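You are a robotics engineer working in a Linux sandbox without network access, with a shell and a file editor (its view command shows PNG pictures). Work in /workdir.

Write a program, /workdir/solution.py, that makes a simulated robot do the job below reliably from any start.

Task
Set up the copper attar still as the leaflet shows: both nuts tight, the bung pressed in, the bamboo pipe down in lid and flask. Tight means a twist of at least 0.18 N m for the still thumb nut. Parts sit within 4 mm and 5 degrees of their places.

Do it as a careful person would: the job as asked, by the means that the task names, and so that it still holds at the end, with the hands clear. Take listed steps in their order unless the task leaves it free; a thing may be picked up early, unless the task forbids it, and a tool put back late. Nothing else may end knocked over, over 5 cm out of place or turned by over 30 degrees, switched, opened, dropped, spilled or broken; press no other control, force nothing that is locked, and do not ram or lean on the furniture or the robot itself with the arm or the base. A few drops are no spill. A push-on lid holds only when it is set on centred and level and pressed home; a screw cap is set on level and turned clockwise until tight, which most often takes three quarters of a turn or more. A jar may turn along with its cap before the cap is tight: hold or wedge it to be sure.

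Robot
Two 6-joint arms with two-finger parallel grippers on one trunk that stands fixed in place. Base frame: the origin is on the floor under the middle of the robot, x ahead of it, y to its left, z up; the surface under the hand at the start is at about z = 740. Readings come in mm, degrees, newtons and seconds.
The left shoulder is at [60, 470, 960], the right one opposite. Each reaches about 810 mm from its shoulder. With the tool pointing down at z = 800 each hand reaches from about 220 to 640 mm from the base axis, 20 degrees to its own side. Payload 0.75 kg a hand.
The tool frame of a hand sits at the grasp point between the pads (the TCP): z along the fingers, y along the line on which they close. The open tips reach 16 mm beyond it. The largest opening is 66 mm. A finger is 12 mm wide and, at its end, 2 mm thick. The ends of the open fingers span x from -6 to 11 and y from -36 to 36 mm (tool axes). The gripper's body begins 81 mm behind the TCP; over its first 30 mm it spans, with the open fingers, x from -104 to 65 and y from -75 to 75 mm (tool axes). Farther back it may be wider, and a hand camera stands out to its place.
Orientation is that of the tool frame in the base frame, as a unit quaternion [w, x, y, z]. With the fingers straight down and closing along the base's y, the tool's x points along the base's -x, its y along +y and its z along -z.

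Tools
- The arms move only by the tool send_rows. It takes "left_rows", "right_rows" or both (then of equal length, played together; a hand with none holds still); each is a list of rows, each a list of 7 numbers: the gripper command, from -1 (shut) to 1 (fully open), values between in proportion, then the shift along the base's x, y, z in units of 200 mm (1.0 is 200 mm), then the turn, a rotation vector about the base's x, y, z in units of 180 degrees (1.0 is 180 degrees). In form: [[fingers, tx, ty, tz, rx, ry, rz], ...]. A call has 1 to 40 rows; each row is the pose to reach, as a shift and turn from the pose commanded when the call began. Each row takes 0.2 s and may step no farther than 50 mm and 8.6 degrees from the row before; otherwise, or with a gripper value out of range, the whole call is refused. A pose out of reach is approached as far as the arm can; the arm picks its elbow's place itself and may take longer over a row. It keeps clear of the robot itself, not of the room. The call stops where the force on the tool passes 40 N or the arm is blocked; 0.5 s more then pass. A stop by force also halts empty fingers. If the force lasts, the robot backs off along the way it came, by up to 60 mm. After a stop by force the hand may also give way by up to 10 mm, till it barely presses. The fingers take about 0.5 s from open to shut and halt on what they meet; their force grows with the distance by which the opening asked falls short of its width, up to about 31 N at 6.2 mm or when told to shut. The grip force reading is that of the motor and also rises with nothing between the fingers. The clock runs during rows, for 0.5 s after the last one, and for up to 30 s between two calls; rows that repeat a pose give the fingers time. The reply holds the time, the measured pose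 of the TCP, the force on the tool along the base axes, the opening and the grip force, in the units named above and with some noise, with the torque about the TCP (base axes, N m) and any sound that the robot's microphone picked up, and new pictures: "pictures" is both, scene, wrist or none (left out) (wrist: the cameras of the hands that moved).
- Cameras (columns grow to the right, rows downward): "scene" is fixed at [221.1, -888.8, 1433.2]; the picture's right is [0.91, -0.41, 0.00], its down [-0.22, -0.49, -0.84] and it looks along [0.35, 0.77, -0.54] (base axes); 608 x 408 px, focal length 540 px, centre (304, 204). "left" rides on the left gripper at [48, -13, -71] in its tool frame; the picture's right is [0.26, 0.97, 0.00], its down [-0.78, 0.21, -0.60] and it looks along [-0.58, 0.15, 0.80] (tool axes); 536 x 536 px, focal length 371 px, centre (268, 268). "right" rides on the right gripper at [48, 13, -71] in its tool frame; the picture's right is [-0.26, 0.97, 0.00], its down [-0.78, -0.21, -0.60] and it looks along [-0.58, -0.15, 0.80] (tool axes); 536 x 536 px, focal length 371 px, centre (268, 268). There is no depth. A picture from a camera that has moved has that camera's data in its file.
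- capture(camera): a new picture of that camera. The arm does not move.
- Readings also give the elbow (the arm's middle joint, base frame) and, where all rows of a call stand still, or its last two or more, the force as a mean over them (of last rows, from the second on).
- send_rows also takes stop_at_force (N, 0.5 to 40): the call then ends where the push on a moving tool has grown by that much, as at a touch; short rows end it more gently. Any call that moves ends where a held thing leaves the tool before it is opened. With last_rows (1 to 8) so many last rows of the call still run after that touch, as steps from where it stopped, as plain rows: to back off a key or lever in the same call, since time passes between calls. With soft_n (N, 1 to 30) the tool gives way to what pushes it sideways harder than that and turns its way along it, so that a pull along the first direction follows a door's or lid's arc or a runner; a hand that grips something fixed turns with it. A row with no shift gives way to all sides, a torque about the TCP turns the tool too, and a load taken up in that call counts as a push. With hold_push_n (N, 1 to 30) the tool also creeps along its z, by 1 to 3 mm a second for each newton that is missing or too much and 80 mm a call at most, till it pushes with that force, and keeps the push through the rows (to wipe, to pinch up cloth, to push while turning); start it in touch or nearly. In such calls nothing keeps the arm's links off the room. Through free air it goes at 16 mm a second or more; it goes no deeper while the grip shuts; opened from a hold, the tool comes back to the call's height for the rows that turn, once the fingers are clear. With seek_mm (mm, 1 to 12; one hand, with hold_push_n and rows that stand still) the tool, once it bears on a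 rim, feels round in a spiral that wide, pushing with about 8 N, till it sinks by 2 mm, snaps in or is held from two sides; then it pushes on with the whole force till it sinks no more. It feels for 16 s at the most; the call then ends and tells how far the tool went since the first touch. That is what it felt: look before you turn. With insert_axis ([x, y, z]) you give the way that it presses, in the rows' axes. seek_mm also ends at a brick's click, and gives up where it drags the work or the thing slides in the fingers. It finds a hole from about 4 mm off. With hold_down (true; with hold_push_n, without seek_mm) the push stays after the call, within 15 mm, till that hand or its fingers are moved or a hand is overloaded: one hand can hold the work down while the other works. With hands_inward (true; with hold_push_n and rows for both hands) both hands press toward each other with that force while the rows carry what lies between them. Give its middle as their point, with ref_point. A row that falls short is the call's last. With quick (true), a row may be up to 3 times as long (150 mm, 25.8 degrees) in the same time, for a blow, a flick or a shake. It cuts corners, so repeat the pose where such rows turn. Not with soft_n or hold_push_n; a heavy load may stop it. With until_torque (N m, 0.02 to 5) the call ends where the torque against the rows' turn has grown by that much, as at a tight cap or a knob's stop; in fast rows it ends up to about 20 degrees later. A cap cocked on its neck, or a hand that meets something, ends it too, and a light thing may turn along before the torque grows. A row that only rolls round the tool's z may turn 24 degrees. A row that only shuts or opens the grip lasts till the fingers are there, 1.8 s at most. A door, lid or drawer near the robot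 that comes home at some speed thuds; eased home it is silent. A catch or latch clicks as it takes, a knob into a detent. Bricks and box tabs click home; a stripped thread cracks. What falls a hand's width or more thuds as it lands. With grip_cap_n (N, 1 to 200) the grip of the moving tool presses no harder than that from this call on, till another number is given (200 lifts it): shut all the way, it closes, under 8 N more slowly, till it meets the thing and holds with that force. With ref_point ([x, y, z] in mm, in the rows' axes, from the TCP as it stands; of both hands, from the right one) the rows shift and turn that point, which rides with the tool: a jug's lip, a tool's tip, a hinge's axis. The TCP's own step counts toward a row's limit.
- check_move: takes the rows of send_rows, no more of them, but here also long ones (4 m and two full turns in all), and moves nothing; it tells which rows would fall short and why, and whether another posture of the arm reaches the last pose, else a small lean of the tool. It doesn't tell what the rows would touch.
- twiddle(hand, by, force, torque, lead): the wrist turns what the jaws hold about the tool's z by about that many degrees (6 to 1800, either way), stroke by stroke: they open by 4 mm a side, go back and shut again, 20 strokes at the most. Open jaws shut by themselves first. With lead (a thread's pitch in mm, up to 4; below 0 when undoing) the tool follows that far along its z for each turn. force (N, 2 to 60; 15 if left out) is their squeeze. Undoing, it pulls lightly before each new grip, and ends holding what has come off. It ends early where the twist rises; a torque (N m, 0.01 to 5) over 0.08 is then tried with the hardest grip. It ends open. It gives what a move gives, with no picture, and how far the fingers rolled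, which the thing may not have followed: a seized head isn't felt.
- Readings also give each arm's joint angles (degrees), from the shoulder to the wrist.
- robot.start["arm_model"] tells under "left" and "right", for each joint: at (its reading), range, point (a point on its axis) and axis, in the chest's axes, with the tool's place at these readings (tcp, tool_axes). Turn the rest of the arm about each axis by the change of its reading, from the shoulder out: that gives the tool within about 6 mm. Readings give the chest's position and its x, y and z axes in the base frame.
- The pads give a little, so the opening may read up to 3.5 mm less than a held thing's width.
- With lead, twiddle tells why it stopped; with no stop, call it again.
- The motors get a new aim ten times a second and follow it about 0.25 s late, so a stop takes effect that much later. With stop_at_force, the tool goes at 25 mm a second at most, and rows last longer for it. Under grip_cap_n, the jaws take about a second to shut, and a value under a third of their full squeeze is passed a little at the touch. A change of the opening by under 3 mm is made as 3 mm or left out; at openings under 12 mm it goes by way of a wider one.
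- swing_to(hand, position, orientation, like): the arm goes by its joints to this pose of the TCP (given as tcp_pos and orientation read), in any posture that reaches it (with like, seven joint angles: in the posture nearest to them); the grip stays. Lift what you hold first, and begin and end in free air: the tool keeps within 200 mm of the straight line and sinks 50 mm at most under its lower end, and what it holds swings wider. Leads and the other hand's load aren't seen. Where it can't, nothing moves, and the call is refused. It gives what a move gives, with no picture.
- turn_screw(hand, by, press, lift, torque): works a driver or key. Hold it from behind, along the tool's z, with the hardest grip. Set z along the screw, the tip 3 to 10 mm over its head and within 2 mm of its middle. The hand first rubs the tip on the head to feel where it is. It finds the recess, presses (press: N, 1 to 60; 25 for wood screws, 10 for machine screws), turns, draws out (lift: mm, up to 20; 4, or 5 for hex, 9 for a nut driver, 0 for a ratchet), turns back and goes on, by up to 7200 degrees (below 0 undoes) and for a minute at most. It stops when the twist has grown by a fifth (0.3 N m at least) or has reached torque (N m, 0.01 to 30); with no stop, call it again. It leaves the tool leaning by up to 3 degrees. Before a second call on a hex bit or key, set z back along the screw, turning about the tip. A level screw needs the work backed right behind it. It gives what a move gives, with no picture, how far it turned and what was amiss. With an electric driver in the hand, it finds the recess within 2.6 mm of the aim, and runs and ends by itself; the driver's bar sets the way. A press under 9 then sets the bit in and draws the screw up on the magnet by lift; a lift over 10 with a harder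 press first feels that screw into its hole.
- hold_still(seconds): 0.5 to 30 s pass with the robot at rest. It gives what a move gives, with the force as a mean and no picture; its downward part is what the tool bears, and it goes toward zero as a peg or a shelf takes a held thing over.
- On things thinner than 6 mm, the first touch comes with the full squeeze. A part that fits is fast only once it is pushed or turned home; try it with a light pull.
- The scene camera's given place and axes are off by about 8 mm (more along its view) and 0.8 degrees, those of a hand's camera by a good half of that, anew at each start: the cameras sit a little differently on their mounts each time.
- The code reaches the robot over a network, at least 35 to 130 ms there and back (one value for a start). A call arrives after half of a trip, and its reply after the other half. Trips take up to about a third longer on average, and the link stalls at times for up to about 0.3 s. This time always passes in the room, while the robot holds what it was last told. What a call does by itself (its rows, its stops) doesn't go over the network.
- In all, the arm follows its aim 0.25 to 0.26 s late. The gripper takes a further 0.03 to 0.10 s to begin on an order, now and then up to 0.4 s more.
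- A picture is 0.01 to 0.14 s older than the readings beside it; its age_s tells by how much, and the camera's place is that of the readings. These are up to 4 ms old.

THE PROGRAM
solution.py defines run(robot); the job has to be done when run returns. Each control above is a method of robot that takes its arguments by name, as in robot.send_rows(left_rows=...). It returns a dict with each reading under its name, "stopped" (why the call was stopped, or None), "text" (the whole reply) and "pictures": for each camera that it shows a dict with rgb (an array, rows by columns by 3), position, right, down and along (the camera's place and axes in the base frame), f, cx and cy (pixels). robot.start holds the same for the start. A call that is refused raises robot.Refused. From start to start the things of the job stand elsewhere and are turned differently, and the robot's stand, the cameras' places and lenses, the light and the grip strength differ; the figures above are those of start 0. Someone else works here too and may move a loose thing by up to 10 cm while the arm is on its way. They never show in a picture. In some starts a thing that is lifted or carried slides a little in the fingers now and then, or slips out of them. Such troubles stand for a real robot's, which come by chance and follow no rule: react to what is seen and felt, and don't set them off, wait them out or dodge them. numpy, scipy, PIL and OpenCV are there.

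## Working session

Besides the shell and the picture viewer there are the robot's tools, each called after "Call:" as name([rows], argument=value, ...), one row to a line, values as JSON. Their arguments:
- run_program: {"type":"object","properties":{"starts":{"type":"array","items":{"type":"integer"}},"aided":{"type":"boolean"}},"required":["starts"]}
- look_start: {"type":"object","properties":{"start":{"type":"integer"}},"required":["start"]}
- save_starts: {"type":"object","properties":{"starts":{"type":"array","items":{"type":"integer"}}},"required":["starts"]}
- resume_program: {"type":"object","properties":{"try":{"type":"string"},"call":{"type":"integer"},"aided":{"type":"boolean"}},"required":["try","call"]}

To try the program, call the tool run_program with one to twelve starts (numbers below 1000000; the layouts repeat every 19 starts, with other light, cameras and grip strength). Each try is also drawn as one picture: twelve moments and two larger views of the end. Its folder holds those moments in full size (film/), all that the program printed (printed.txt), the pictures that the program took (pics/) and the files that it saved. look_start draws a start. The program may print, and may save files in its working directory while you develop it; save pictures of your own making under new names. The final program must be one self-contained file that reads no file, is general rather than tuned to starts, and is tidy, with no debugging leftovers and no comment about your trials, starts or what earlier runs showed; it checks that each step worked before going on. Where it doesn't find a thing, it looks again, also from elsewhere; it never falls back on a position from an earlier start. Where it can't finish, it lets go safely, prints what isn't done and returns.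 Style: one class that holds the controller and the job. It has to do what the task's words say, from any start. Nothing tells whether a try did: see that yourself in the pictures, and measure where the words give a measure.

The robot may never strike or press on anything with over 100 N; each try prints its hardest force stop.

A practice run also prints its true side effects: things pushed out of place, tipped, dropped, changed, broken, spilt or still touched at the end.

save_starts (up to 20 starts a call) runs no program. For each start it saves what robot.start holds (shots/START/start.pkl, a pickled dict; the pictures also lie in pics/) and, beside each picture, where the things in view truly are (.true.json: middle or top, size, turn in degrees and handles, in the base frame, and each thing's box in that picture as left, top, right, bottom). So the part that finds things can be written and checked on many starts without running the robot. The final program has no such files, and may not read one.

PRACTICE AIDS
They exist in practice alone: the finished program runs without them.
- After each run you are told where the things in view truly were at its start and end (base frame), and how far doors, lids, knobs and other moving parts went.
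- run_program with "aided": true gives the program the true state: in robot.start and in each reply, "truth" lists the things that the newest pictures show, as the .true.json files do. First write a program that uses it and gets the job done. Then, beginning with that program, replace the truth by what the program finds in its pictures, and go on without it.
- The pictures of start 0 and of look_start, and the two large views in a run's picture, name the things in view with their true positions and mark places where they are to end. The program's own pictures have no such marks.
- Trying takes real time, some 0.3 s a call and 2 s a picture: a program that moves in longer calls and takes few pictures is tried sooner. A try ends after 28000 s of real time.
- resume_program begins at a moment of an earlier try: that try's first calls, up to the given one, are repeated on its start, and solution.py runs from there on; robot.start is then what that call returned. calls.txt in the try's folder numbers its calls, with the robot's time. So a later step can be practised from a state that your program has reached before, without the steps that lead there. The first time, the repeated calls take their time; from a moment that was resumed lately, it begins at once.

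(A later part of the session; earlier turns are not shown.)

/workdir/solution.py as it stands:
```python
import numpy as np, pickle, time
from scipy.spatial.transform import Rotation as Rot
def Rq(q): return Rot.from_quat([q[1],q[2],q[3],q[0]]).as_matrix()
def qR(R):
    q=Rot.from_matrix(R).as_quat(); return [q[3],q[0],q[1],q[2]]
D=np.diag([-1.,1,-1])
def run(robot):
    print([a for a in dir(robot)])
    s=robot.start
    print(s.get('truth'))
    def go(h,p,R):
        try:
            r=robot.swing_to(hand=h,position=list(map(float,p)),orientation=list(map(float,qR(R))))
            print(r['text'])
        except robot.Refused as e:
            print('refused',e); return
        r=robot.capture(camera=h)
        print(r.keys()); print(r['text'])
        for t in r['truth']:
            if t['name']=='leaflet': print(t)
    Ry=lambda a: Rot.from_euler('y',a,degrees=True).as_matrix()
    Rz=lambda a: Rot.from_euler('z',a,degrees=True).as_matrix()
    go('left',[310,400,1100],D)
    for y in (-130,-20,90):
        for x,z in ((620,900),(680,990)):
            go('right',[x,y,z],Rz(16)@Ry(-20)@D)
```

Call:
run_program(starts=[0], aided=true)

```text
start 0: the program ran to its end; ended at 4 s after 9 calls; force stops 0; side effects: none; picture: runs/003_start0/film.png
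truly, at the start (base frame, mm): clay stove middle [548.0, 5.0, 787.0], turned -93.0 degrees; spirit burner middle [315.0, 437.0, 757.0], turned -21.0 degrees; still pot middle [592.0, 264.0, 800.0], turned -90.0 degrees; steam sieve middle [640.0, 437.0, 785.0], turned 104.0 degrees; petal basket middle [467.0, 431.0, 770.0], turned -102.0 degrees; sealing ring middle [360.0, 85.0, 744.0], turned -90.0 degrees; still lid middle [355.0, 260.0, 766.0], turned -5.0 degrees; cooling tub middle [542.0, -304.0, 772.0], turned -97.0 degrees; receiver flask middle [711.0, -442.0, 802.0], turned -157.0 degrees; bamboo pipe middle [424.0, -362.0, 811.0], turned -87.0 degrees; still thumb nut middle [387.0, -152.0, 748.0], turned 92.0 degrees; still thumb nut middle [366.0, -94.0, 748.0], turned 32.0 degrees; cork bung middle [392.0, -216.0, 752.0], turned -98.0 degrees; nut holder middle [342.0, -46.0, 750.0], turned -105.0 degrees; pipe holder middle [424.0, -362.0, 782.0], turned -87.0 degrees
truly, at the end (base frame, mm): clay stove middle [548.0, 5.0, 787.0], turned -93.0 degrees; spirit burner middle [315.0, 437.0, 757.0], turned -21.0 degrees; still pot middle [592.0, 264.0, 800.0], turned -90.0 degrees; steam sieve middle [640.0, 437.0, 785.0], turned 104.0 degrees; petal basket middle [467.0, 431.0, 770.0], turned -102.0 degrees; sealing ring middle [360.0, 85.0, 744.0], turned -90.0 degrees; still lid middle [355.0, 260.0, 766.0], turned -5.0 degrees; cooling tub middle [542.0, -304.0, 772.0], turned -97.0 degrees; receiver flask middle [711.0, -442.0, 802.0], turned -157.0 degrees; bamboo pipe middle [424.0, -362.0, 811.0], turned -87.0 degrees; still thumb nut middle [387.0, -152.0, 748.0], turned 92.0 degrees; still thumb nut middle [366.0, -94.0, 748.0], turned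 32.0 degrees; cork bung middle [392.0, -216.0, 752.0], turned -98.0 degrees; leaflet middle [816.0, -60.0, 873.0], turned -81.0 degrees; pipe holder middle [424.0, -362.0, 782.0], turned -87.0 degrees; nut holder middle [342.0, -46.0, 750.0], turned -105.0 degrees
z': [740.0, 756.0]}, {'name': 'still thumb nut', 'centre': [366.0, -94.0, 748.0], 'size': [26.0, 26.0, 16.0], 'yaw': 32.0, 'tilt': 0, 'foot_top_z': [740.0, 756.0]}, {'name': 'cork bung', 'centre': [392.0, -216.0, 752.0], 'size': [34.0, 34.0, 24.0], 'yaw': -98.0, 'tilt': 0, 'foot_top_z': [740.0, 764.0]}, {'name': 'nut holder', 'centre': [342.0, -46.0, 750.0], 'size': [100.0, 44.0, 20.0], 'yaw': -105.0, 'tilt': 0, 'foot_top_z': [740.0, 760.0]}, {'name': 'pipe holder', 'centre': [424.0, -362.0, 782.0], 'size': [220.0, 50.0, 84.0], 'yaw': -87.0, 'tilt': 0, 'foot_top_z': [740.0, 824.0]}]
time_s: 1.5
left_tcp_pos: [311.4, 398.3, 1095.6]
left_orientation: [-0.009, 0.001, 1.0, 0.003]
left_wrist_force: [5.3, -1.5, 3.1]
left_torque: [0.01, 0.08, 0.07]
left_finger_gap: 66.0
left_finger_force: 0.1
left_joint angles: [16.0, -17.4, 0.0, 101.4, -0.1, 97.1, 15.8]
left_elbow: [28.1, 478.9, 1264.0]
right_tcp_pos: [341.2, -89.4, 1034.5]
right_orientation: [-0.005, -0.003, 1.0, -0.01]
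right_wrist_force: [1.9, 1.5, 0.3]
right_torque: [-0.07, 0.09, 0.06]
right_finger_gap: 66.0
right_finger_force: 0.0
right_joint angles: [53.6, 24.5, 0.0, 60.5, -0.1, 96.3, 53.2]
right_elbow: [166.1, -326.2, 1207.9]
chest position: [-0.2, -0.1, 960.1]
chest axes: [[1.0, 0.0, 0.0], [0.0, 1.0, 0.0], [0.0, 0.0, 1.0]]
dict_keys(['stopped', 'text', 'taken', 'truth', 'pictures'])
taken
time_s: 3.2
left_tcp_pos: [311.1, 398.9, 1095.0]
left_orientation: [-0.009, 0.0, 1.0, 0.004]
left_wrist_force: [5.5, -2.4, 3.4]
left_torque: [0.09, 0.09, 0.04]
left_finger_gap: 66.0
left_finger_force: 0.1
left_joint angles: [15.9, -17.5, 0.0, 101.6, -0.1, 97.1, 15.8]
left_elbow: [28.1, 478.9, 1264.0]
right_tcp_pos: [619.2, -134.8, 888.9]
right_orientation: [0.16, -0.13, 0.978, 0.018]
right_wrist_force: [-10.3, -6.1, -0.7]
right_torque: [0.01, 0.09, -0.07]
right_finger_gap: 66.0
right_finger_force: 0.1
right_joint angles: [32.7, 62.5, 0.0, 21.3, -6.0, 78.7, 17.8]
right_elbow: [307.1, -311.0, 1046.1]
chest position: [-0.2, -0.1, 960.1]
chest axes: [[1.0, 0.0, 0.0], [0.0, 1.0, 0.0], [0.0, 0.0, 1.0]]
dict_keys(['stopped', 'text', 'taken', 'truth', 'pictures'])
taken
{'name': 'leaflet', 'centre': [816.0, -60.0, 873.0], 'size': [420.0, 193.0, 265.0], 'yaw': -81.0, 'tilt': 0, 'foot_top_z': [740.0, 1005.0]}
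refused it found no way there; nothing moved
refused it found no way there; nothing moved
refused it found no way there; nothing moved
refused it found no way there; nothing moved
refused it found no way there; nothing moved
```

View /workdir/runs/002_start11/pics/000_scene.png

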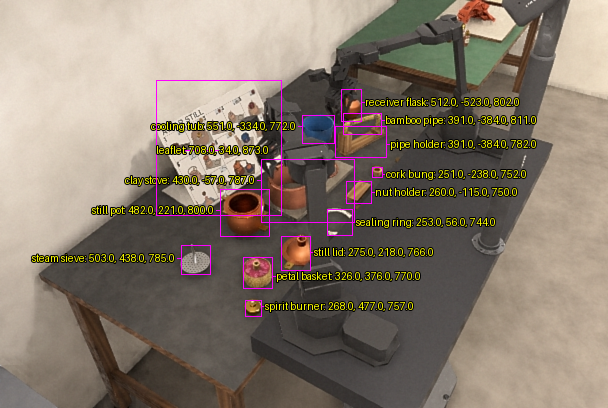

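```bash
cd /workdir; ls -R runs/003_start0 | head -40; cat runs/003_start0/calls.txt; python3 -c "
import pickle, numpy as np, json
for i in range(19):
    s=pickle.load(open(f'shots/{i}/start.pkl','rb'))
    m=s['arm_model']
    P=np.array(m['left']['point']); 
    print(i,s['chest position'],m['left']['point'][1],m['right']['point'][1],np.round(np.linalg.norm(np.diff(np.vstack([P,m['left']['tcp']]),axis=0),axis=1),1), s['pictures']['left']['f'],s['pictures']['right']['f'],s['pictures']['left']['rgb'].shape,s['pictures']['scene']['f'],s['pictures']['scene']['position'])
"
```

```text
runs/003_start0:
calls.txt
film
film.png
pics
printed.txt
solution.py

runs/003_start0/film:
00_0s.png
01_0s.png
02_0s.png
03_0s.png
04_0s.png
05_0s.png
06_4s.png
07_4s.png
08_4s.png
09_4s.png
10_4s.png
11_4s.png

runs/003_start0/pics:
000_left.json
000_left.png
000_right.json
000_right.png
000_scene.json
000_scene.png
002_left.json
002_left.png
004_right.json
004_right.png
1 1.5 s swing_to
2 1.6 s capture
3 3.2 s swing_to
4 3.4 s capture
0 [-0.2, -0.1, 960.1] [60.0, 470.0, 0.0] [60.0, -470.0, 0.0] [ 48.1   0.  305.9 200.  100.  104.7  95. ] 371.1 371.1 (536, 536, 3) 540.1 [ 221.1 -888.8 1433.2]
1 [0.0, -0.0, 960.1] [60.0, 470.0, 0.0] [60.0, -470.0, 0.0] [ 48.    0.  305.9 200.  100.  104.7  94.9] 371.1 371.1 (536, 536, 3) 560.5 [-337.9 -955.6 2076.8]
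2 [-0.1, 0.0, 960.0] [60.0, 470.0, 0.0] [60.0, -470.0, 0.0] [ 48.    0.  305.9 200.  100.  104.8  94.9] 371.1 371.1 (536, 536, 3) 560.5 [ -221.  -1048.2  1566.6]
3 [0.0, -0.1, 960.0] [60.0, 470.0, 0.0] [60.0, -470.0, 0.0] [ 48.    0.  305.8 200.  100.  104.7  95. ] 371.1 371.1 (536, 536, 3) 560.5 [-154.2 1255.  2104.3]
4 [0.0, -0.1, 960.1] [60.0, 470.0, 0.0] [60.0, -470.0, 0.0] [ 48.    0.  305.8 200.  100.  104.7  95. ] 371.1 371.1 (536, 536, 3) 560.5 [ -413.2 -1046.3  2032.2]
5 [-0.1, -0.1, 959.9] [60.0, 470.0, 0.0] [60.0, -470.0, 0.0] [ 48.1   0.  305.9 200.   99.9 104.7  95. ] 371.1 371.1 (536, 536, 3) 560.5 [ -235.2 -1198.5  1892.8]
6 [0.1, 0.0, 960.1] [60.0, 470.0, 0.0] [60.0, -470.0, 0.0] [ 48.1   0.  305.9 200.  100.  104.7  95. ] 371.1 371.1 (536, 536, 3) 560.5 [-217.3 -497.  1990.3]
7 [-0.0, -0.1, 960.0] [60.0, 470.0, 0.0] [60.0, -470.0, 0.0] [ 48.    0.  305.8 200.  100.  104.7  94.9] 371.1 371.1 (536, 536, 3) 560.5 [  -54.2 -1187.   2157.4]
8 [0.1, -0.0, 959.9] [60.0, 470.0, 0.0] [60.0, -470.0, 0.0] [ 48.1   0.  305.8 200.1 100.  104.7  95. ] 371.1 371.1 (536, 536, 3) 430.5 [ 298.1 -823.3 1510.2]
9 [-0.1, 0.0, 959.9] [60.0, 470.0, 0.0] [60.0, -470.0, 0.0] [ 48.    0.  305.8 200.  100.  104.8  94.9] 371.1 371.1 (536, 536, 3) 546.1 [-170.5 -797.4 1823. ]
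10 [0.1, -0.0, 960.1] [60.0, 470.0, 0.0] [60.0, -470.0, 0.0] [ 48.1   0.  305.8 199.9 100.  104.8  94.9] 371.1 371.1 (536, 536, 3) 560.5 [-426.2 1078.2 1956.8]
11 [0.1, 0.1, 960.0] [60.0, 470.0, 0.0] [60.0, -470.0, 0.0] [ 48.1   0.  305.9 200.1 100.  104.7  95. ] 371.1 371.1 (536, 536, 3) 560.5 [-382.4 1232.4 1964.9]
12 [-0.0, 0.0, 960.0] [60.0, 470.0, 0.0] [60.0, -470.0, 0.0] [ 48.1   0.  305.9 200.   99.9 104.7  95. ] 371.1 371.1 (536, 536, 3) 560.5 [-362.8  692.3 1825.6]
13 [0.1, -0.1, 960.0] [60.0, 470.0, 0.0] [60.0, -470.0, 0.0] [ 48.1   0.  305.9 199.9 100.1 104.7  95. ] 371.1 371.1 (536, 536, 3) 560.5 [    8.2 -1129.8  2198.4]
14 [-0.0, -0.1, 960.1] [60.0, 470.0, 0.0] [60.0, -470.0, 0.0] [ 48.1   0.  305.9 199.9 100.1 104.7  95. ] 371.1 371.1 (536, 536, 3) 560.5 [ -303.5 -1011.5  2176.5]
15 [-0.1, 0.1, 959.9] [60.0, 470.0, 0.0] [60.0, -470.0, 0.0] [ 48.1   0.  305.9 200.  100.  104.7  95. ] 371.1 371.1 (536, 536, 3) 560.5 [ -518.  -1175.1  1886.6]
16 [-0.1, -0.1, 960.0] [60.0, 470.0, 0.0] [60.0, -470.0, 0.0] [ 48.    0.  305.8 200.1 100.  104.7  95. ] 371.1 371.1 (536, 536, 3) 560.5 [ -267.6 -1175.2  2027.9]
17 [0.0, -0.1, 960.0] [60.0, 470.0, 0.0] [60.0, -470.0, 0.0] [ 48.1   0.  305.9 200.1  99.9 104.7  95. ] 371.1 371.1 (536, 536, 3) 560.5 [ -153.2 -1032.4  1815.9]
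18 [-0.1, -0.2, 960.1] [60.0, 470.0, 0.0] [60.0, -470.0, 0.0] [ 48.1   0.  305.9 199.9 100.  104.7  95. ] 371.1 371.1 (536, 536, 3) 560.5 [ -79.3 -953.3 1705. ]
```

View /workdir/runs/003_start0/pics/004_right.png

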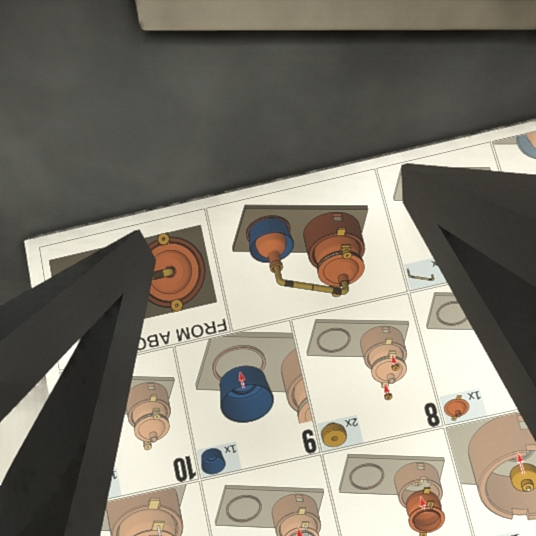

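View /workdir/runs/003_start0/film.png

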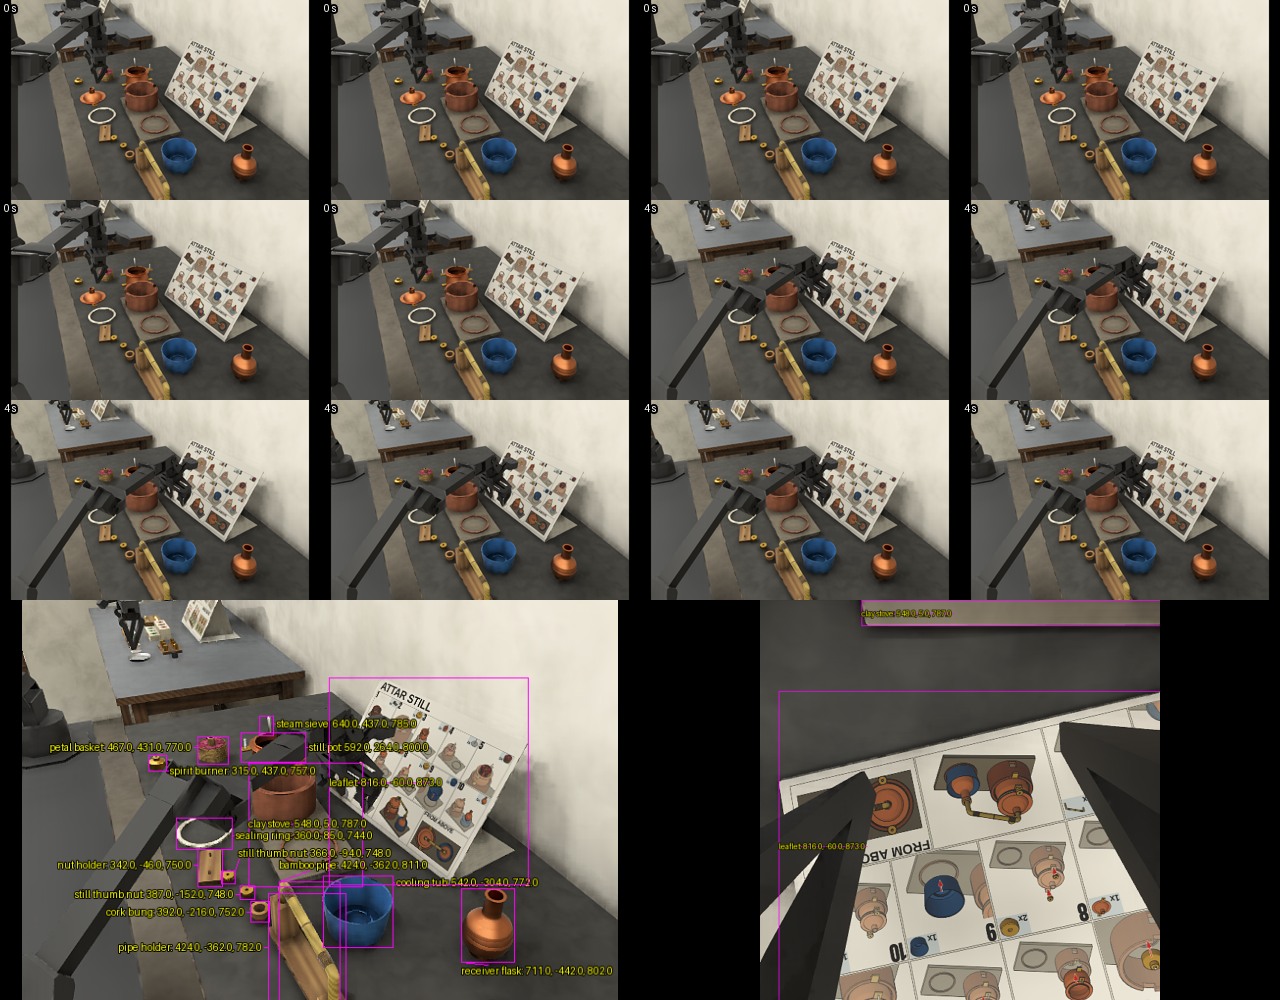

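```bash
mkdir -p /workdir/dev; cd /workdir/dev; cat > kin.py <<'EOF'
import numpy as np
from scipy.spatial.transform import Rotation as Rot
def Rq(q): return Rot.from_quat([q[1],q[2],q[3],q[0]]).as_matrix()
def qR(R):
    q=Rot.from_matrix(R).as_quat(); return [float(q[3]),float(q[0]),float(q[1]),float(q[2])]
def Rx(a):
    c,s=np.cos(np.radians(a)),np.sin(np.radians(a)); return np.array([[1,0,0],[0,c,-s],[0,s,c]])
def Ry(a):
    c,s=np.cos(np.radians(a)),np.sin(np.radians(a)); return np.array([[c,0,s],[0,1,0],[-s,0,c]])
def Rz(a):
    c,s=np.cos(np.radians(a)),np.sin(np.radians(a)); return np.array([[c,-s,0],[s,c,0],[0,0,1]])
D=np.diag([-1.,1,-1])
SIDE={'left':1,'right':-1}
def shoulder(h): return np.array([60.,470*SIDE[h],960])
def fk(h,q):
    # q: six joints
    s=SIDE[h]
    R=Rz(-s*q[0])@Ry(q[1]); p=shoulder(h)+R@[60,0,300]
    R=R@Ry(q[2]); p=p+R@[0,0,300]
    R=R@Rz(-s*q[3])@Ry(q[4]); p=p+R@[0,0,199.7]
    R=R@Rz(-s*q[5])
    return p,R
def ik(h,p,R):
    s=SIDE[h]
    w=p-R[:,2]*199.7-shoulder(h)
    a=np.degrees(np.arctan2(w[1],w[0])); r=np.hypot(w[0],w[1]); d=np.linalg.norm(w)
    L1=np.hypot(60,300);L2=300;off=np.degrees(np.arctan2(60,300))
    c=(d*d-L1*L1-L2*L2)/(2*L1*L2)
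    e=np.arccos(np.clip(c,-1,1))
    q2=np.degrees(np.arctan2(r,w[2])-np.arctan2(L2*np.sin(e),L1+L2*np.cos(e)))-off
    q3=np.degrees(e)+off
    M=(Rz(a)@Ry(q2+q3)).T@R
    q5=np.degrees(np.arccos(np.clip(M[2,2],-1,1)))
    q4=np.degrees(np.arctan2(M[1,2],M[0,2])); q6=np.degrees(np.arctan2(M[2,1],-M[2,0]))
    return np.array([-s*a,q2,q3,-s*q4,q5,-s*q6]),d
def q6(r,h):
    q=r[h+'_joint angles']; return np.array([q[0],q[1],q[3],q[4],q[5],q[6]])
EOF
python3 -c "
from kin import *
import pickle
for i in (0,11):
  s=pickle.load(open(f'../shots/{i}/start.pkl','rb'))
  for h in SIDE:
    p,R=fk(h,q6(s,h)); print(p-s[h+'_tcp_pos'],np.degrees(Rot.from_matrix(R.T@Rq(s[h+'_orientation'])).as_rotvec()), ik(h,p,R)[0]-q6(s,h))
    c=s['pictures'][h]; R=Rq(s[h+'_orientation']); print(R.T@(c['position']-s[h+'_tcp_pos']),R.T@c['right'],R.T@c['down'],R.T@c['along'])
p,R=fk('right',[32.7, 62.5, 21.3, -6.0, 78.7, 17.8]);print(p,qR(R))
"
cd ..; cat dev/kin.py > solution.py; cat >> solution.py <<'EOF'
import os,pickle
def run(robot):
    print(os.getcwd())
    log=[]
    def go(h,p,R):
        try:
            r=robot.swing_to(hand=h,position=list(map(float,p)),orientation=qR(R))
        except robot.Refused as e:
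            print('refused',e,ik(h,np.array(p),R)); return
        c=robot.capture(camera=h)
        print(np.round(ik(h,np.array(p),R)[0],1),q6(r,h))
    go('left',[310,400,1100],D)
    for y in (-130,-10):
        for x,z,t in ((560,890,10),(610,990,30)):
            go('right',[x,y,z],Ry(-t)@Rz(15)@D)
    go('right',[310,-400,1100],D)
    for y in (130,10):
        for x,z,t in ((570,900,10),(620,990,30)):
            go('left',[x,y,z],Ry(-t)@Rz(-15)@D)
EOF
```

```text
[-0.05576521 -0.16714145 -0.02996054] [-0.035718   -0.03367627 -0.07137052] [ 0.00000000e+00  1.86517468e-14 -2.84217094e-14 -3.63751668e-16
  2.84217094e-14  0.00000000e+00]
[ 47.25262875 -12.19673384 -71.4746022 ] [2.55714617e-01 9.66772719e-01 6.12567916e-05] [-0.77519154  0.20511052 -0.59764875] [-0.57772529  0.15271185  0.80174473]
[0.18497801 0.4831161  0.10491045] [0.10171194 0.02787531 0.0566638 ] [ 0.00000000e+00  1.42108547e-14 -2.13162821e-14  1.53738959e-15
  0.00000000e+00 -7.10542736e-15]
[ 48.20543614  12.08467322 -69.88430868] [-0.25673935  0.96647243 -0.0016955 ] [-0.77530213 -0.20694578 -0.59674726] [-0.57711929 -0.1518342   0.80245591]
[ 0.44550211  0.27963638 -0.60779166] [ 0.00991582 -0.01819984  0.01453538] [ 0.00000000e+00 -8.88178420e-15 -2.84217094e-14  5.80739309e-16
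  2.84217094e-14 -7.10542736e-15]
[ 47.26330836 -12.0479688  -71.26181398] [0.25508662 0.96682755 0.001545  ] [-0.77647497  0.20590773 -0.59566931] [-0.57631512  0.15072433  0.80326006]
[ 0.01000266  0.3015298  -0.07651171] [ 0.04804785 -0.07083161  0.05548181] [ 7.10542736e-15 -1.77635684e-15  2.84217094e-14  4.30211422e-16
 -1.42108547e-14  2.13162821e-14]
[ 44.72621219  10.93515686 -64.78694535] [-0.25646906  0.96656105  0.00114849] [-0.77668278 -0.20537035 -0.59549768] [-0.57539507 -0.15355771  0.80341001]
[ 619.71393623 -134.99495394  888.31296132] [0.15970299501615415, -0.13028509206516511, 0.9783731525113096, 0.017513498037898274]
```

Call:
run_program(starts=[17])

```text
start 17: the program ran to its end; ended at 11 s after 16 calls; force stops 0; side effects: none; picture: runs/004_start17/film.png
truly, at the start (base frame, mm): clay stove middle [435.0, -110.0, 787.0], turned -89.0 degrees; spirit burner middle [210.0, 352.0, 757.0], turned 104.0 degrees; still pot middle [438.0, 213.0, 800.0], turned -5.0 degrees; steam sieve middle [442.0, 413.0, 785.0], turned -86.0 degrees; petal basket middle [312.0, 394.0, 770.0], turned 70.0 degrees; sealing ring middle [256.0, 4.0, 744.0], turned -86.0 degrees; still lid middle [262.0, 195.0, 766.0], turned 11.0 degrees; cooling tub middle [538.0, -406.0, 772.0], turned 87.0 degrees; receiver flask middle [460.0, -564.0, 802.0], turned -59.0 degrees; bamboo pipe middle [328.0, -440.0, 811.0], turned -94.0 degrees; still thumb nut middle [264.0, -361.0, 748.0], turned -157.0 degrees; still thumb nut middle [410.0, -345.0, 748.0], turned -161.0 degrees; cork bung middle [412.0, -431.0, 752.0], turned 47.0 degrees; nut holder middle [260.0, -165.0, 750.0], turned -90.0 degrees; leaflet middle [667.0, -11.0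, 873.0], turned -94.0 degrees; pipe holder middle [328.0, -440.0, 782.0], turned -94.0 degrees
truly, at the end (base frame, mm): clay stove middle [435.0, -110.0, 787.0], turned -89.0 degrees; spirit burner middle [210.0, 352.0, 757.0], turned 104.0 degrees; still pot middle [438.0, 213.0, 800.0], turned -5.0 degrees; steam sieve middle [442.0, 413.0, 785.0], turned -86.0 degrees; petal basket middle [312.0, 394.0, 770.0], turned 70.0 degrees; sealing ring middle [256.0, 4.0, 744.0], turned -86.0 degrees; still lid middle [262.0, 195.0, 766.0], turned 11.0 degrees; cooling tub middle [538.0, -406.0, 772.0], turned 87.0 degrees; receiver flask middle [460.0, -564.0, 802.0], turned -59.0 degrees; bamboo pipe middle [328.0, -440.0, 811.0], turned -94.0 degrees; still thumb nut middle [264.0, -361.0, 748.0], turned -157.0 degrees; still thumb nut middle [410.0, -345.0, 748.0], turned -161.0 degrees; cork bung middle [412.0, -431.0, 752.0], turned 47.0 degrees; leaflet middle [667.0, -11.0, 873.0], turned -94.0 degrees; pipe holder middle [328.0, -440.0, 782.0], turned -94.0 degrees; nut holder middle [260.0, -165.0, 750.0], turned -90.0 degrees
/workdir/runs/004_start17
[ 15.6 -18.5 101.6  -0.   96.9  15.6] [ 15.9 -17.4 101.5   0.   96.8  15.9]
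[36.2 53.3 37.6 -6.  81.1 21.7] [36.1 54.3 37.9 -5.5 81.7 21.9]
[ 37.1  50.6  28.  -18.   77.3  22.3] [ 36.7  53.3  27.4 -17.5  78.4  22.2]
refused it found no way there; nothing moved (array([44.67043805, 67.73389832, 11.30993247, -7.02749887, 93.78022199,
       28.76631069]), np.float64(666.4602717050722))
refused it found no way there; nothing moved (array([ 45.62005317,  61.18881019,  11.30993247, -20.99686795,
        85.80898294,  28.11470143]), np.float64(674.8494694286609))
[ 15.6 -18.5 101.6   0.   96.9  15.6] [ 16.2 -17.5 101.5  -0.4  96.8  16.1]
[35.6 57.7 27.1 -5.8 87.  20.5] [35.4 57.7 29.3 -5.6 86.5 20.3]
[ 36.5  59.2  11.3 -17.4  84.9  19.2] [ 36.5  58.5  14.9 -16.9  83.8  19.9]
refused it found no way there; nothing moved (array([44.0614641 , 67.01631653, 11.30993247, -6.9567613 , 94.41977595,
       28.0845164 ]), np.float64(675.4325022569817))
refused it found no way there; nothing moved (array([ 44.99065982,  61.36661992,  11.30993247, -20.77038964,
        85.42877414,  27.61552763]), np.float64(681.5605669257466))
```

```bash
cd /workdir; cat > dev/mont.py <<'EOF'
import sys,cv2,numpy as np
def mont(ims,out,cols=3,scale=1.0,labels=None):
    ims=[cv2.imread(i) if isinstance(i,str) else i for i in ims]
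    ims=[cv2.resize(i,None,fx=scale,fy=scale,interpolation=cv2.INTER_CUBIC if scale>1 else cv2.INTER_AREA) for i in ims]
    h=max(i.shape[0] for i in ims);w=max(i.shape[1] for i in ims)
    cols=min(cols,len(ims))
    M=np.zeros((h*((len(ims)+cols-1)//cols),w*cols,3),np.uint8)
    for k,i in enumerate(ims):
        i=i.copy()
        if labels: cv2.putText(i,str(labels[k]),(3,14),0,0.5,(0,255,255),1)
        M[h*(k//cols):h*(k//cols)+i.shape[0],w*(k%cols):w*(k%cols)+i.shape[1]]=i
    cv2.imwrite(out,M)
if __name__=='__main__':
    f=sys.argv[3:]
    mont(f,'/workdir/v/m.png',int(sys.argv[1]),float(sys.argv[2]),[x.split('/')[-1][:-4] for x in f])
EOF
cd dev; python3 -c "
from mont import *
import glob
f=[x for x in sorted(glob.glob('../runs/004_start17/pics/*.png')) if '000_' not in x]
mont([cv2.imread(x)[::-1,::-1] for x in f],'../v/m.png',2,1.8)"
```

```text
(no output)
```

View /workdir/v/m.png

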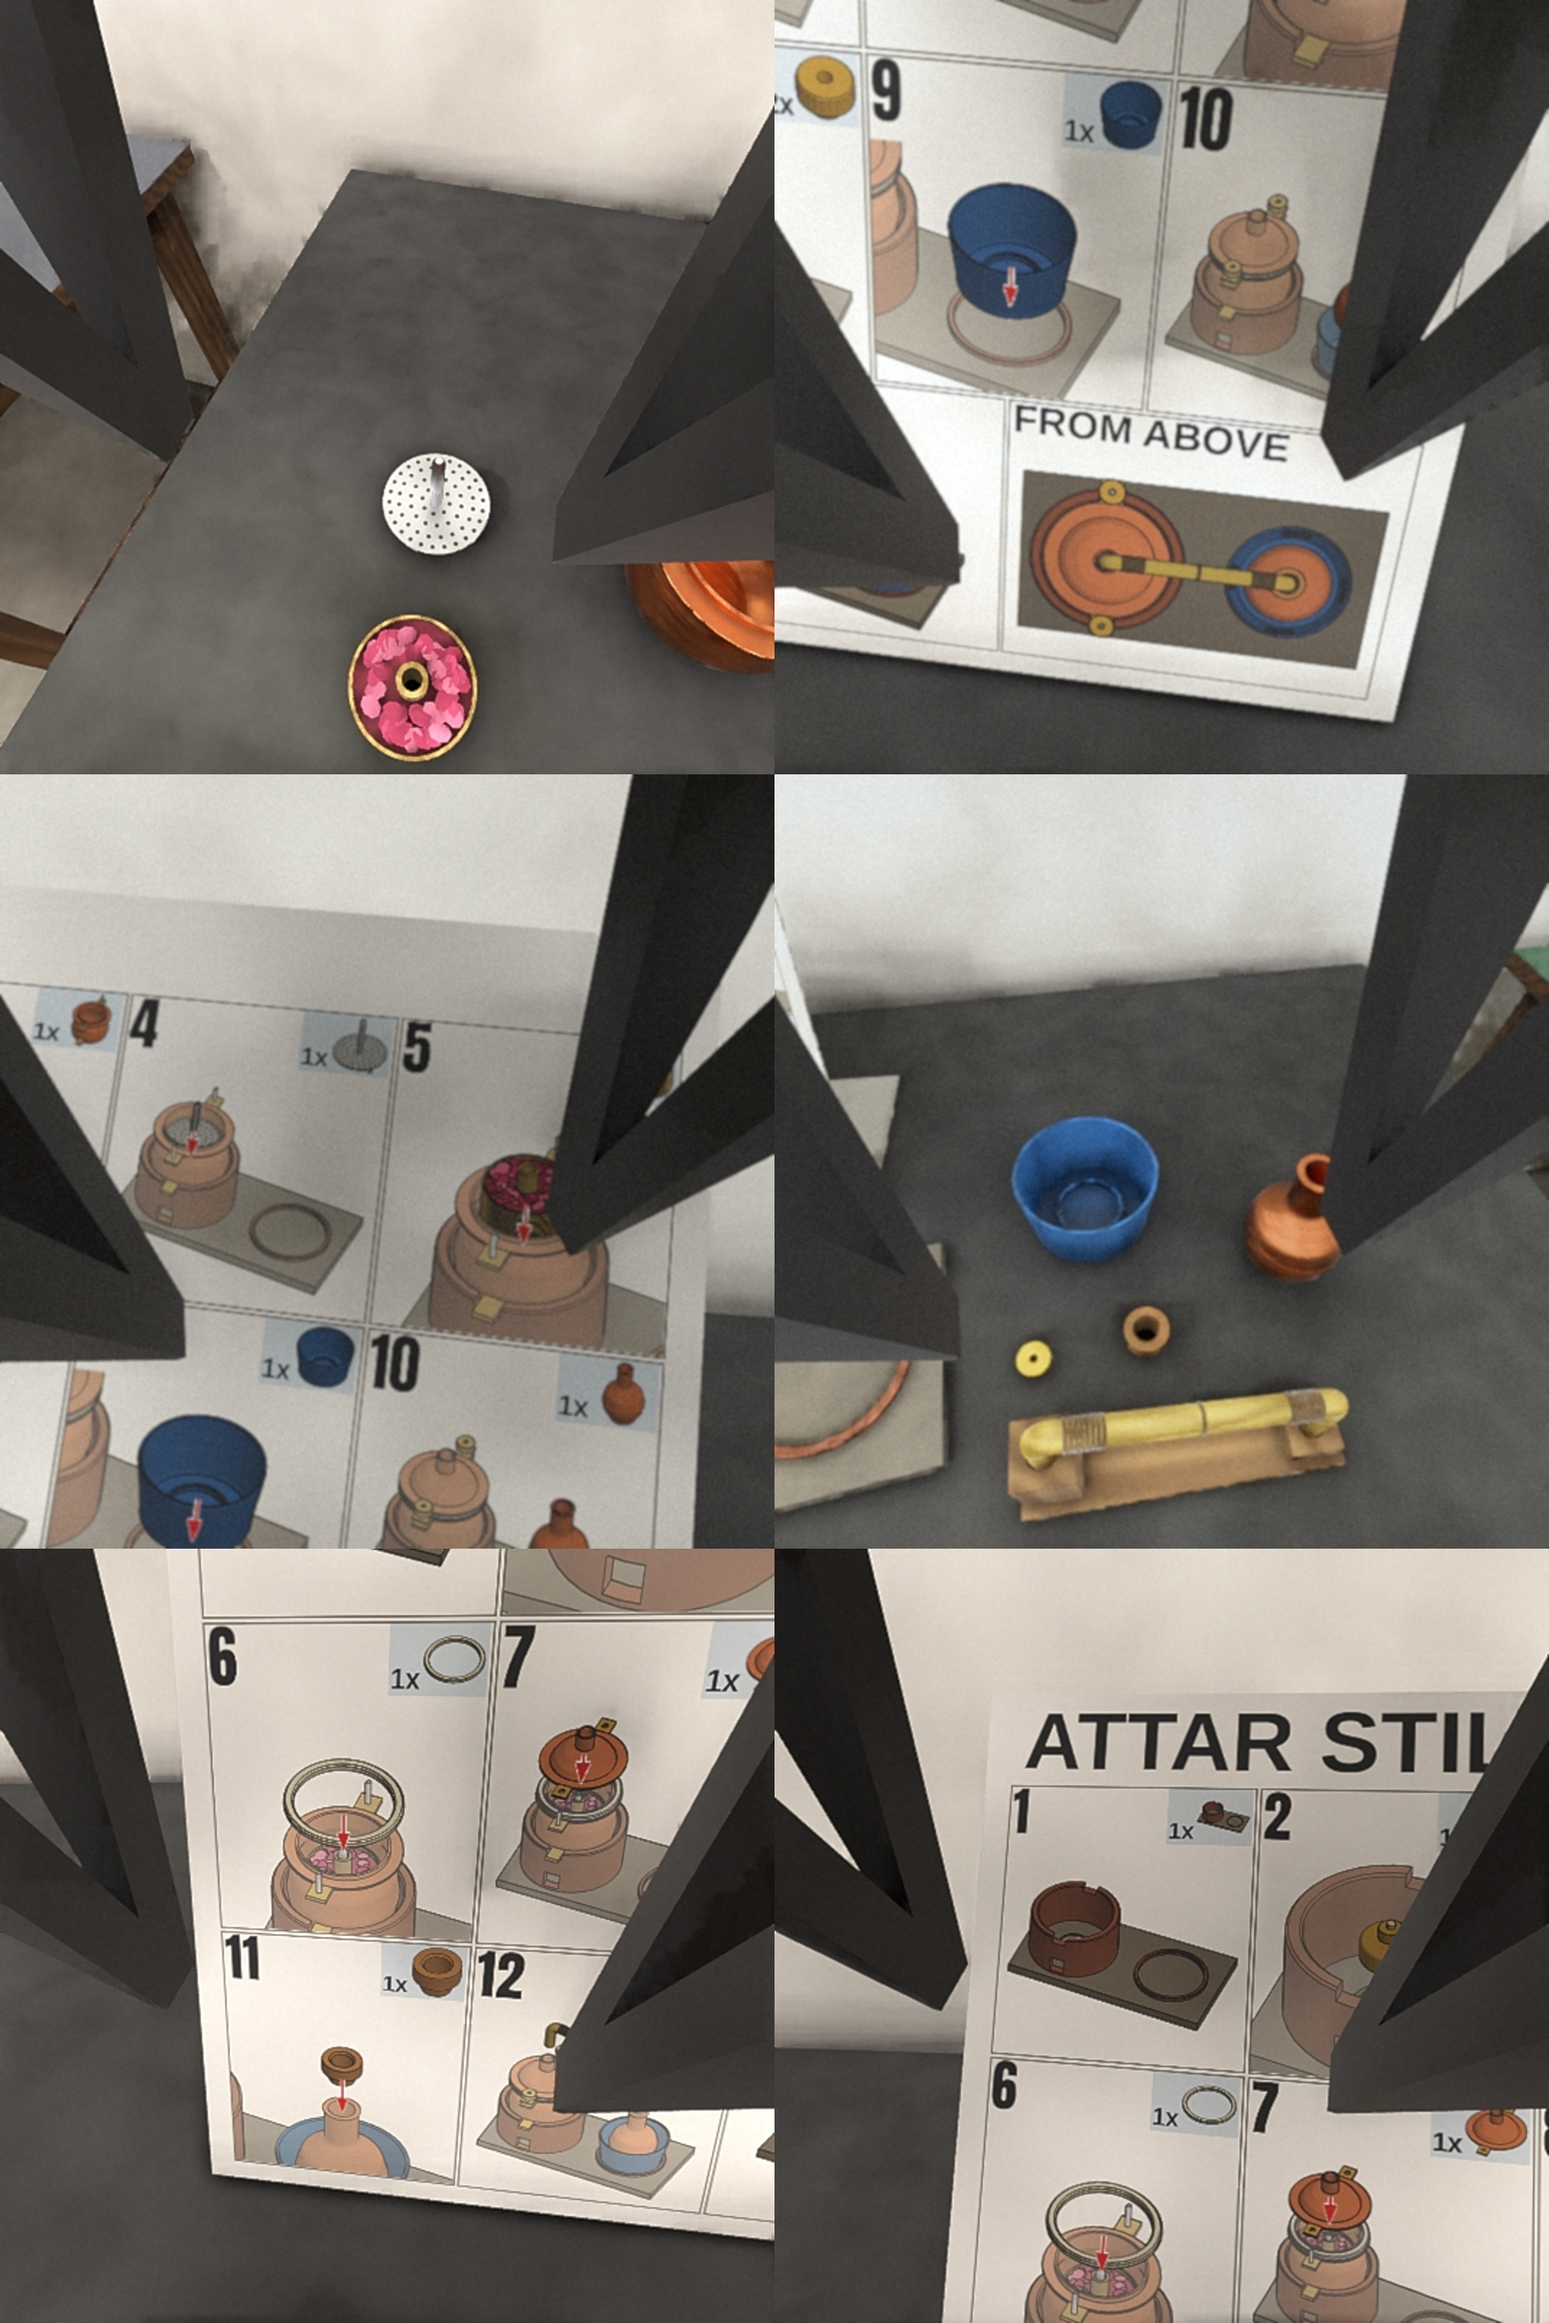

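```bash
cd /workdir; cat > dev/logw.py <<'EOF'
import pickle, os, numpy as np
class Logged:
    """dev wrapper: logs all calls and replies (pictures without pixels) to log.pkl"""
    def __init__(s,robot):
        s._r=robot; s.start=robot.start; s.Refused=robot.Refused; s.n=0
        s._f=open('log.pkl','wb'); s._put('start',{},robot.start)
    def _put(s,name,kw,r):
        r=dict(r)
        if r.get('pictures'):
            import cv2
            r['pictures']={k:{a:(b if a!='rgb' else cv2.imencode('.png',b[...,::-1],[cv2.IMWRITE_PNG_COMPRESSION,1])[1]) for a,b in v.items()} for k,v in r['pictures'].items()}
        pickle.dump((s.n,name,kw,r),s._f); s._f.flush()
    def __getattr__(s,name):
        f=getattr(s._r,name)
        def g(**kw):
            r=f(**kw)
            if name!='check_move': s.n+=1
            s._put(name,kw,r); return r
        return g
def load(d):
    import cv2,glob
    if isinstance(d,int): d=glob.glob('/workdir/runs/%03d_*'%d)[0]
    out=[]
    with open(d+'/log.pkl','rb') as f:
        while True:
            try: e=pickle.load(f)
            except EOFError: break
            for v in (e[3].get('pictures') or {}).values(): v['rgb']=np.ascontiguousarray(cv2.imdecode(v['rgb'],1)[...,::-1])
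            out.append(e)
    return out
EOF
cat > solution.py <<'EOF'
import sys; sys.path.insert(0,'/workdir/dev')
from kin import *
from logw import Logged
def run(robot):
    robot=Logged(robot)
    T={}
    for t in robot.start['truth']: T[t['name']]=np.array(t['centre'])
    def view(h,tg,dist,t,az=None):
        s=SIDE[h]
        v=tg-shoulder(h); a0=np.degrees(np.arctan2(v[1],v[0]))
        R=Rz(a0+(az or 0))@Ry(-t)@Rz(-15*s)@D
        al=R@np.array([-.577,.152*s,.802]); cam=tg-al*dist
        p=cam-R@np.array([48,-12.5*s,-71])
        try:
            robot.swing_to(hand=h,position=[float(p[0]),float(p[1]),float(max(p[2],1000))],orientation=qR(R))
            r=robot.swing_to(hand=h,position=list(map(float,p)),orientation=qR(R))
        except robot.Refused as e:
            print('refused',p); return
        robot.hold_still(seconds=0.5)
        robot.capture(camera=h)
        robot.swing_to(hand=h,position=[float(p[0]),float(p[1]),float(max(p[2],1000))],orientation=qR(R))
    robot.swing_to(hand='right',position=[300,-400,1100],orientation=qR(D))
    st=T['clay stove']
    for n,tg in [('stove',st+[0,80,10])]+[(n,T[n]) for n in ('still pot','steam sieve','petal basket','spirit burner','still lid','sealing ring')]:
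        d={'stove':250,'still pot':240,'still lid':220,'sealing ring':200,'spirit burner':140}.get(n,180)
        view('left',tg,d,-5 if n=='stove' else -25)
        view('left',tg,d+15,10)
    robot.swing_to(hand='left',position=[300,400,1100],orientation=qR(D))
    for n,tg in [('stove',st+[0,80,10])]+[(n,T[n]) for n in ('cooling tub','receiver flask','bamboo pipe','cork bung','still thumb nut')]:
        d={'stove':250,'bamboo pipe':280,'cork bung':140,'still thumb nut':135}.get(n,200)
        view('right',tg,d,-5 if n=='stove' else -25)
        view('right',tg,d+15,10)
EOF
```

```text
(no output)
```

Call:
run_program(starts=[6], aided=true)

```text
start 6: the program ran to its end; ended at 111 s after 109 calls; force stops 0; side effects: none; picture: runs/005_start6/film.png
truly, at the start (base frame, mm): clay stove middle [465.0, 0.0, 787.0], turned -90.0 degrees; spirit burner middle [641.0, 399.0, 757.0], turned 68.0 degrees; still pot middle [529.0, 264.0, 800.0], turned -88.0 degrees; steam sieve middle [541.0, 402.0, 785.0], turned 99.0 degrees; petal basket middle [417.0, 494.0, 770.0], turned -149.0 degrees; sealing ring middle [292.0, 93.0, 744.0], turned -91.0 degrees; still lid middle [321.0, 293.0, 766.0], turned -8.0 degrees; cooling tub middle [556.0, -274.0, 772.0], turned 98.0 degrees; receiver flask middle [485.0, -413.0, 802.0], turned -102.0 degrees; bamboo pipe middle [356.0, -366.0, 811.0], turned -78.0 degrees; still thumb nut middle [245.0, -63.0, 760.0], turned 175.0 degrees; still thumb nut middle [243.0, -255.0, 748.0], turned -72.0 degrees; cork bung middle [594.0, -166.0, 752.0], turned 64.0 degrees; nut holder middle [262.0, -75.0, 750.0], turned -97.0 degrees; pipe holder middle [356.0, -366.0, 782.0], turned -78.0 degrees
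truly, at the end (base frame, mm): clay stove middle [465.0, 0.0, 787.0], turned -90.0 degrees; spirit burner middle [641.0, 399.0, 757.0], turned 68.0 degrees; still pot middle [529.0, 264.0, 800.0], turned -88.0 degrees; steam sieve middle [541.0, 402.0, 785.0], turned 99.0 degrees; petal basket middle [417.0, 494.0, 770.0], turned -149.0 degrees; sealing ring middle [292.0, 93.0, 744.0], turned -91.0 degrees; still lid middle [321.0, 293.0, 766.0], turned -8.0 degrees; cooling tub middle [557.0, -273.0, 772.0], turned 98.0 degrees; receiver flask middle [485.0, -413.0, 802.0], turned -102.0 degrees; bamboo pipe middle [356.0, -366.0, 811.0], turned -78.0 degrees; still thumb nut middle [245.0, -63.0, 760.0], turned 175.0 degrees; still thumb nut middle [243.0, -255.0, 748.0], turned -72.0 degrees; cork bung middle [594.0, -166.0, 752.0], turned 64.0 degrees; pipe holder middle [356.0, -366.0, 782.0], turned -78.0 degrees; nut holder middle [262.0, -75.0, 750.0], turned -97.0 degrees
refused [498.4364542  277.70306381 949.65679707]
refused [627.78837355 400.61778547 808.75413893]
refused [413.10262754   9.04949238 934.68533219]
refused [ 532.41518762 -283.48574895  882.49573382]
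refused [ 582.43438014 -172.58792383  803.75413893]
refused [ 212.00259852 -291.46158721  789.62206458]
```

```bash
cd /workdir; python3 dev/mont.py 3 1 $(ls runs/005_start6/pics/*left.png | tail -n +2); ls runs/005_start6/pics/*.png | wc -l
```

```text
23
```

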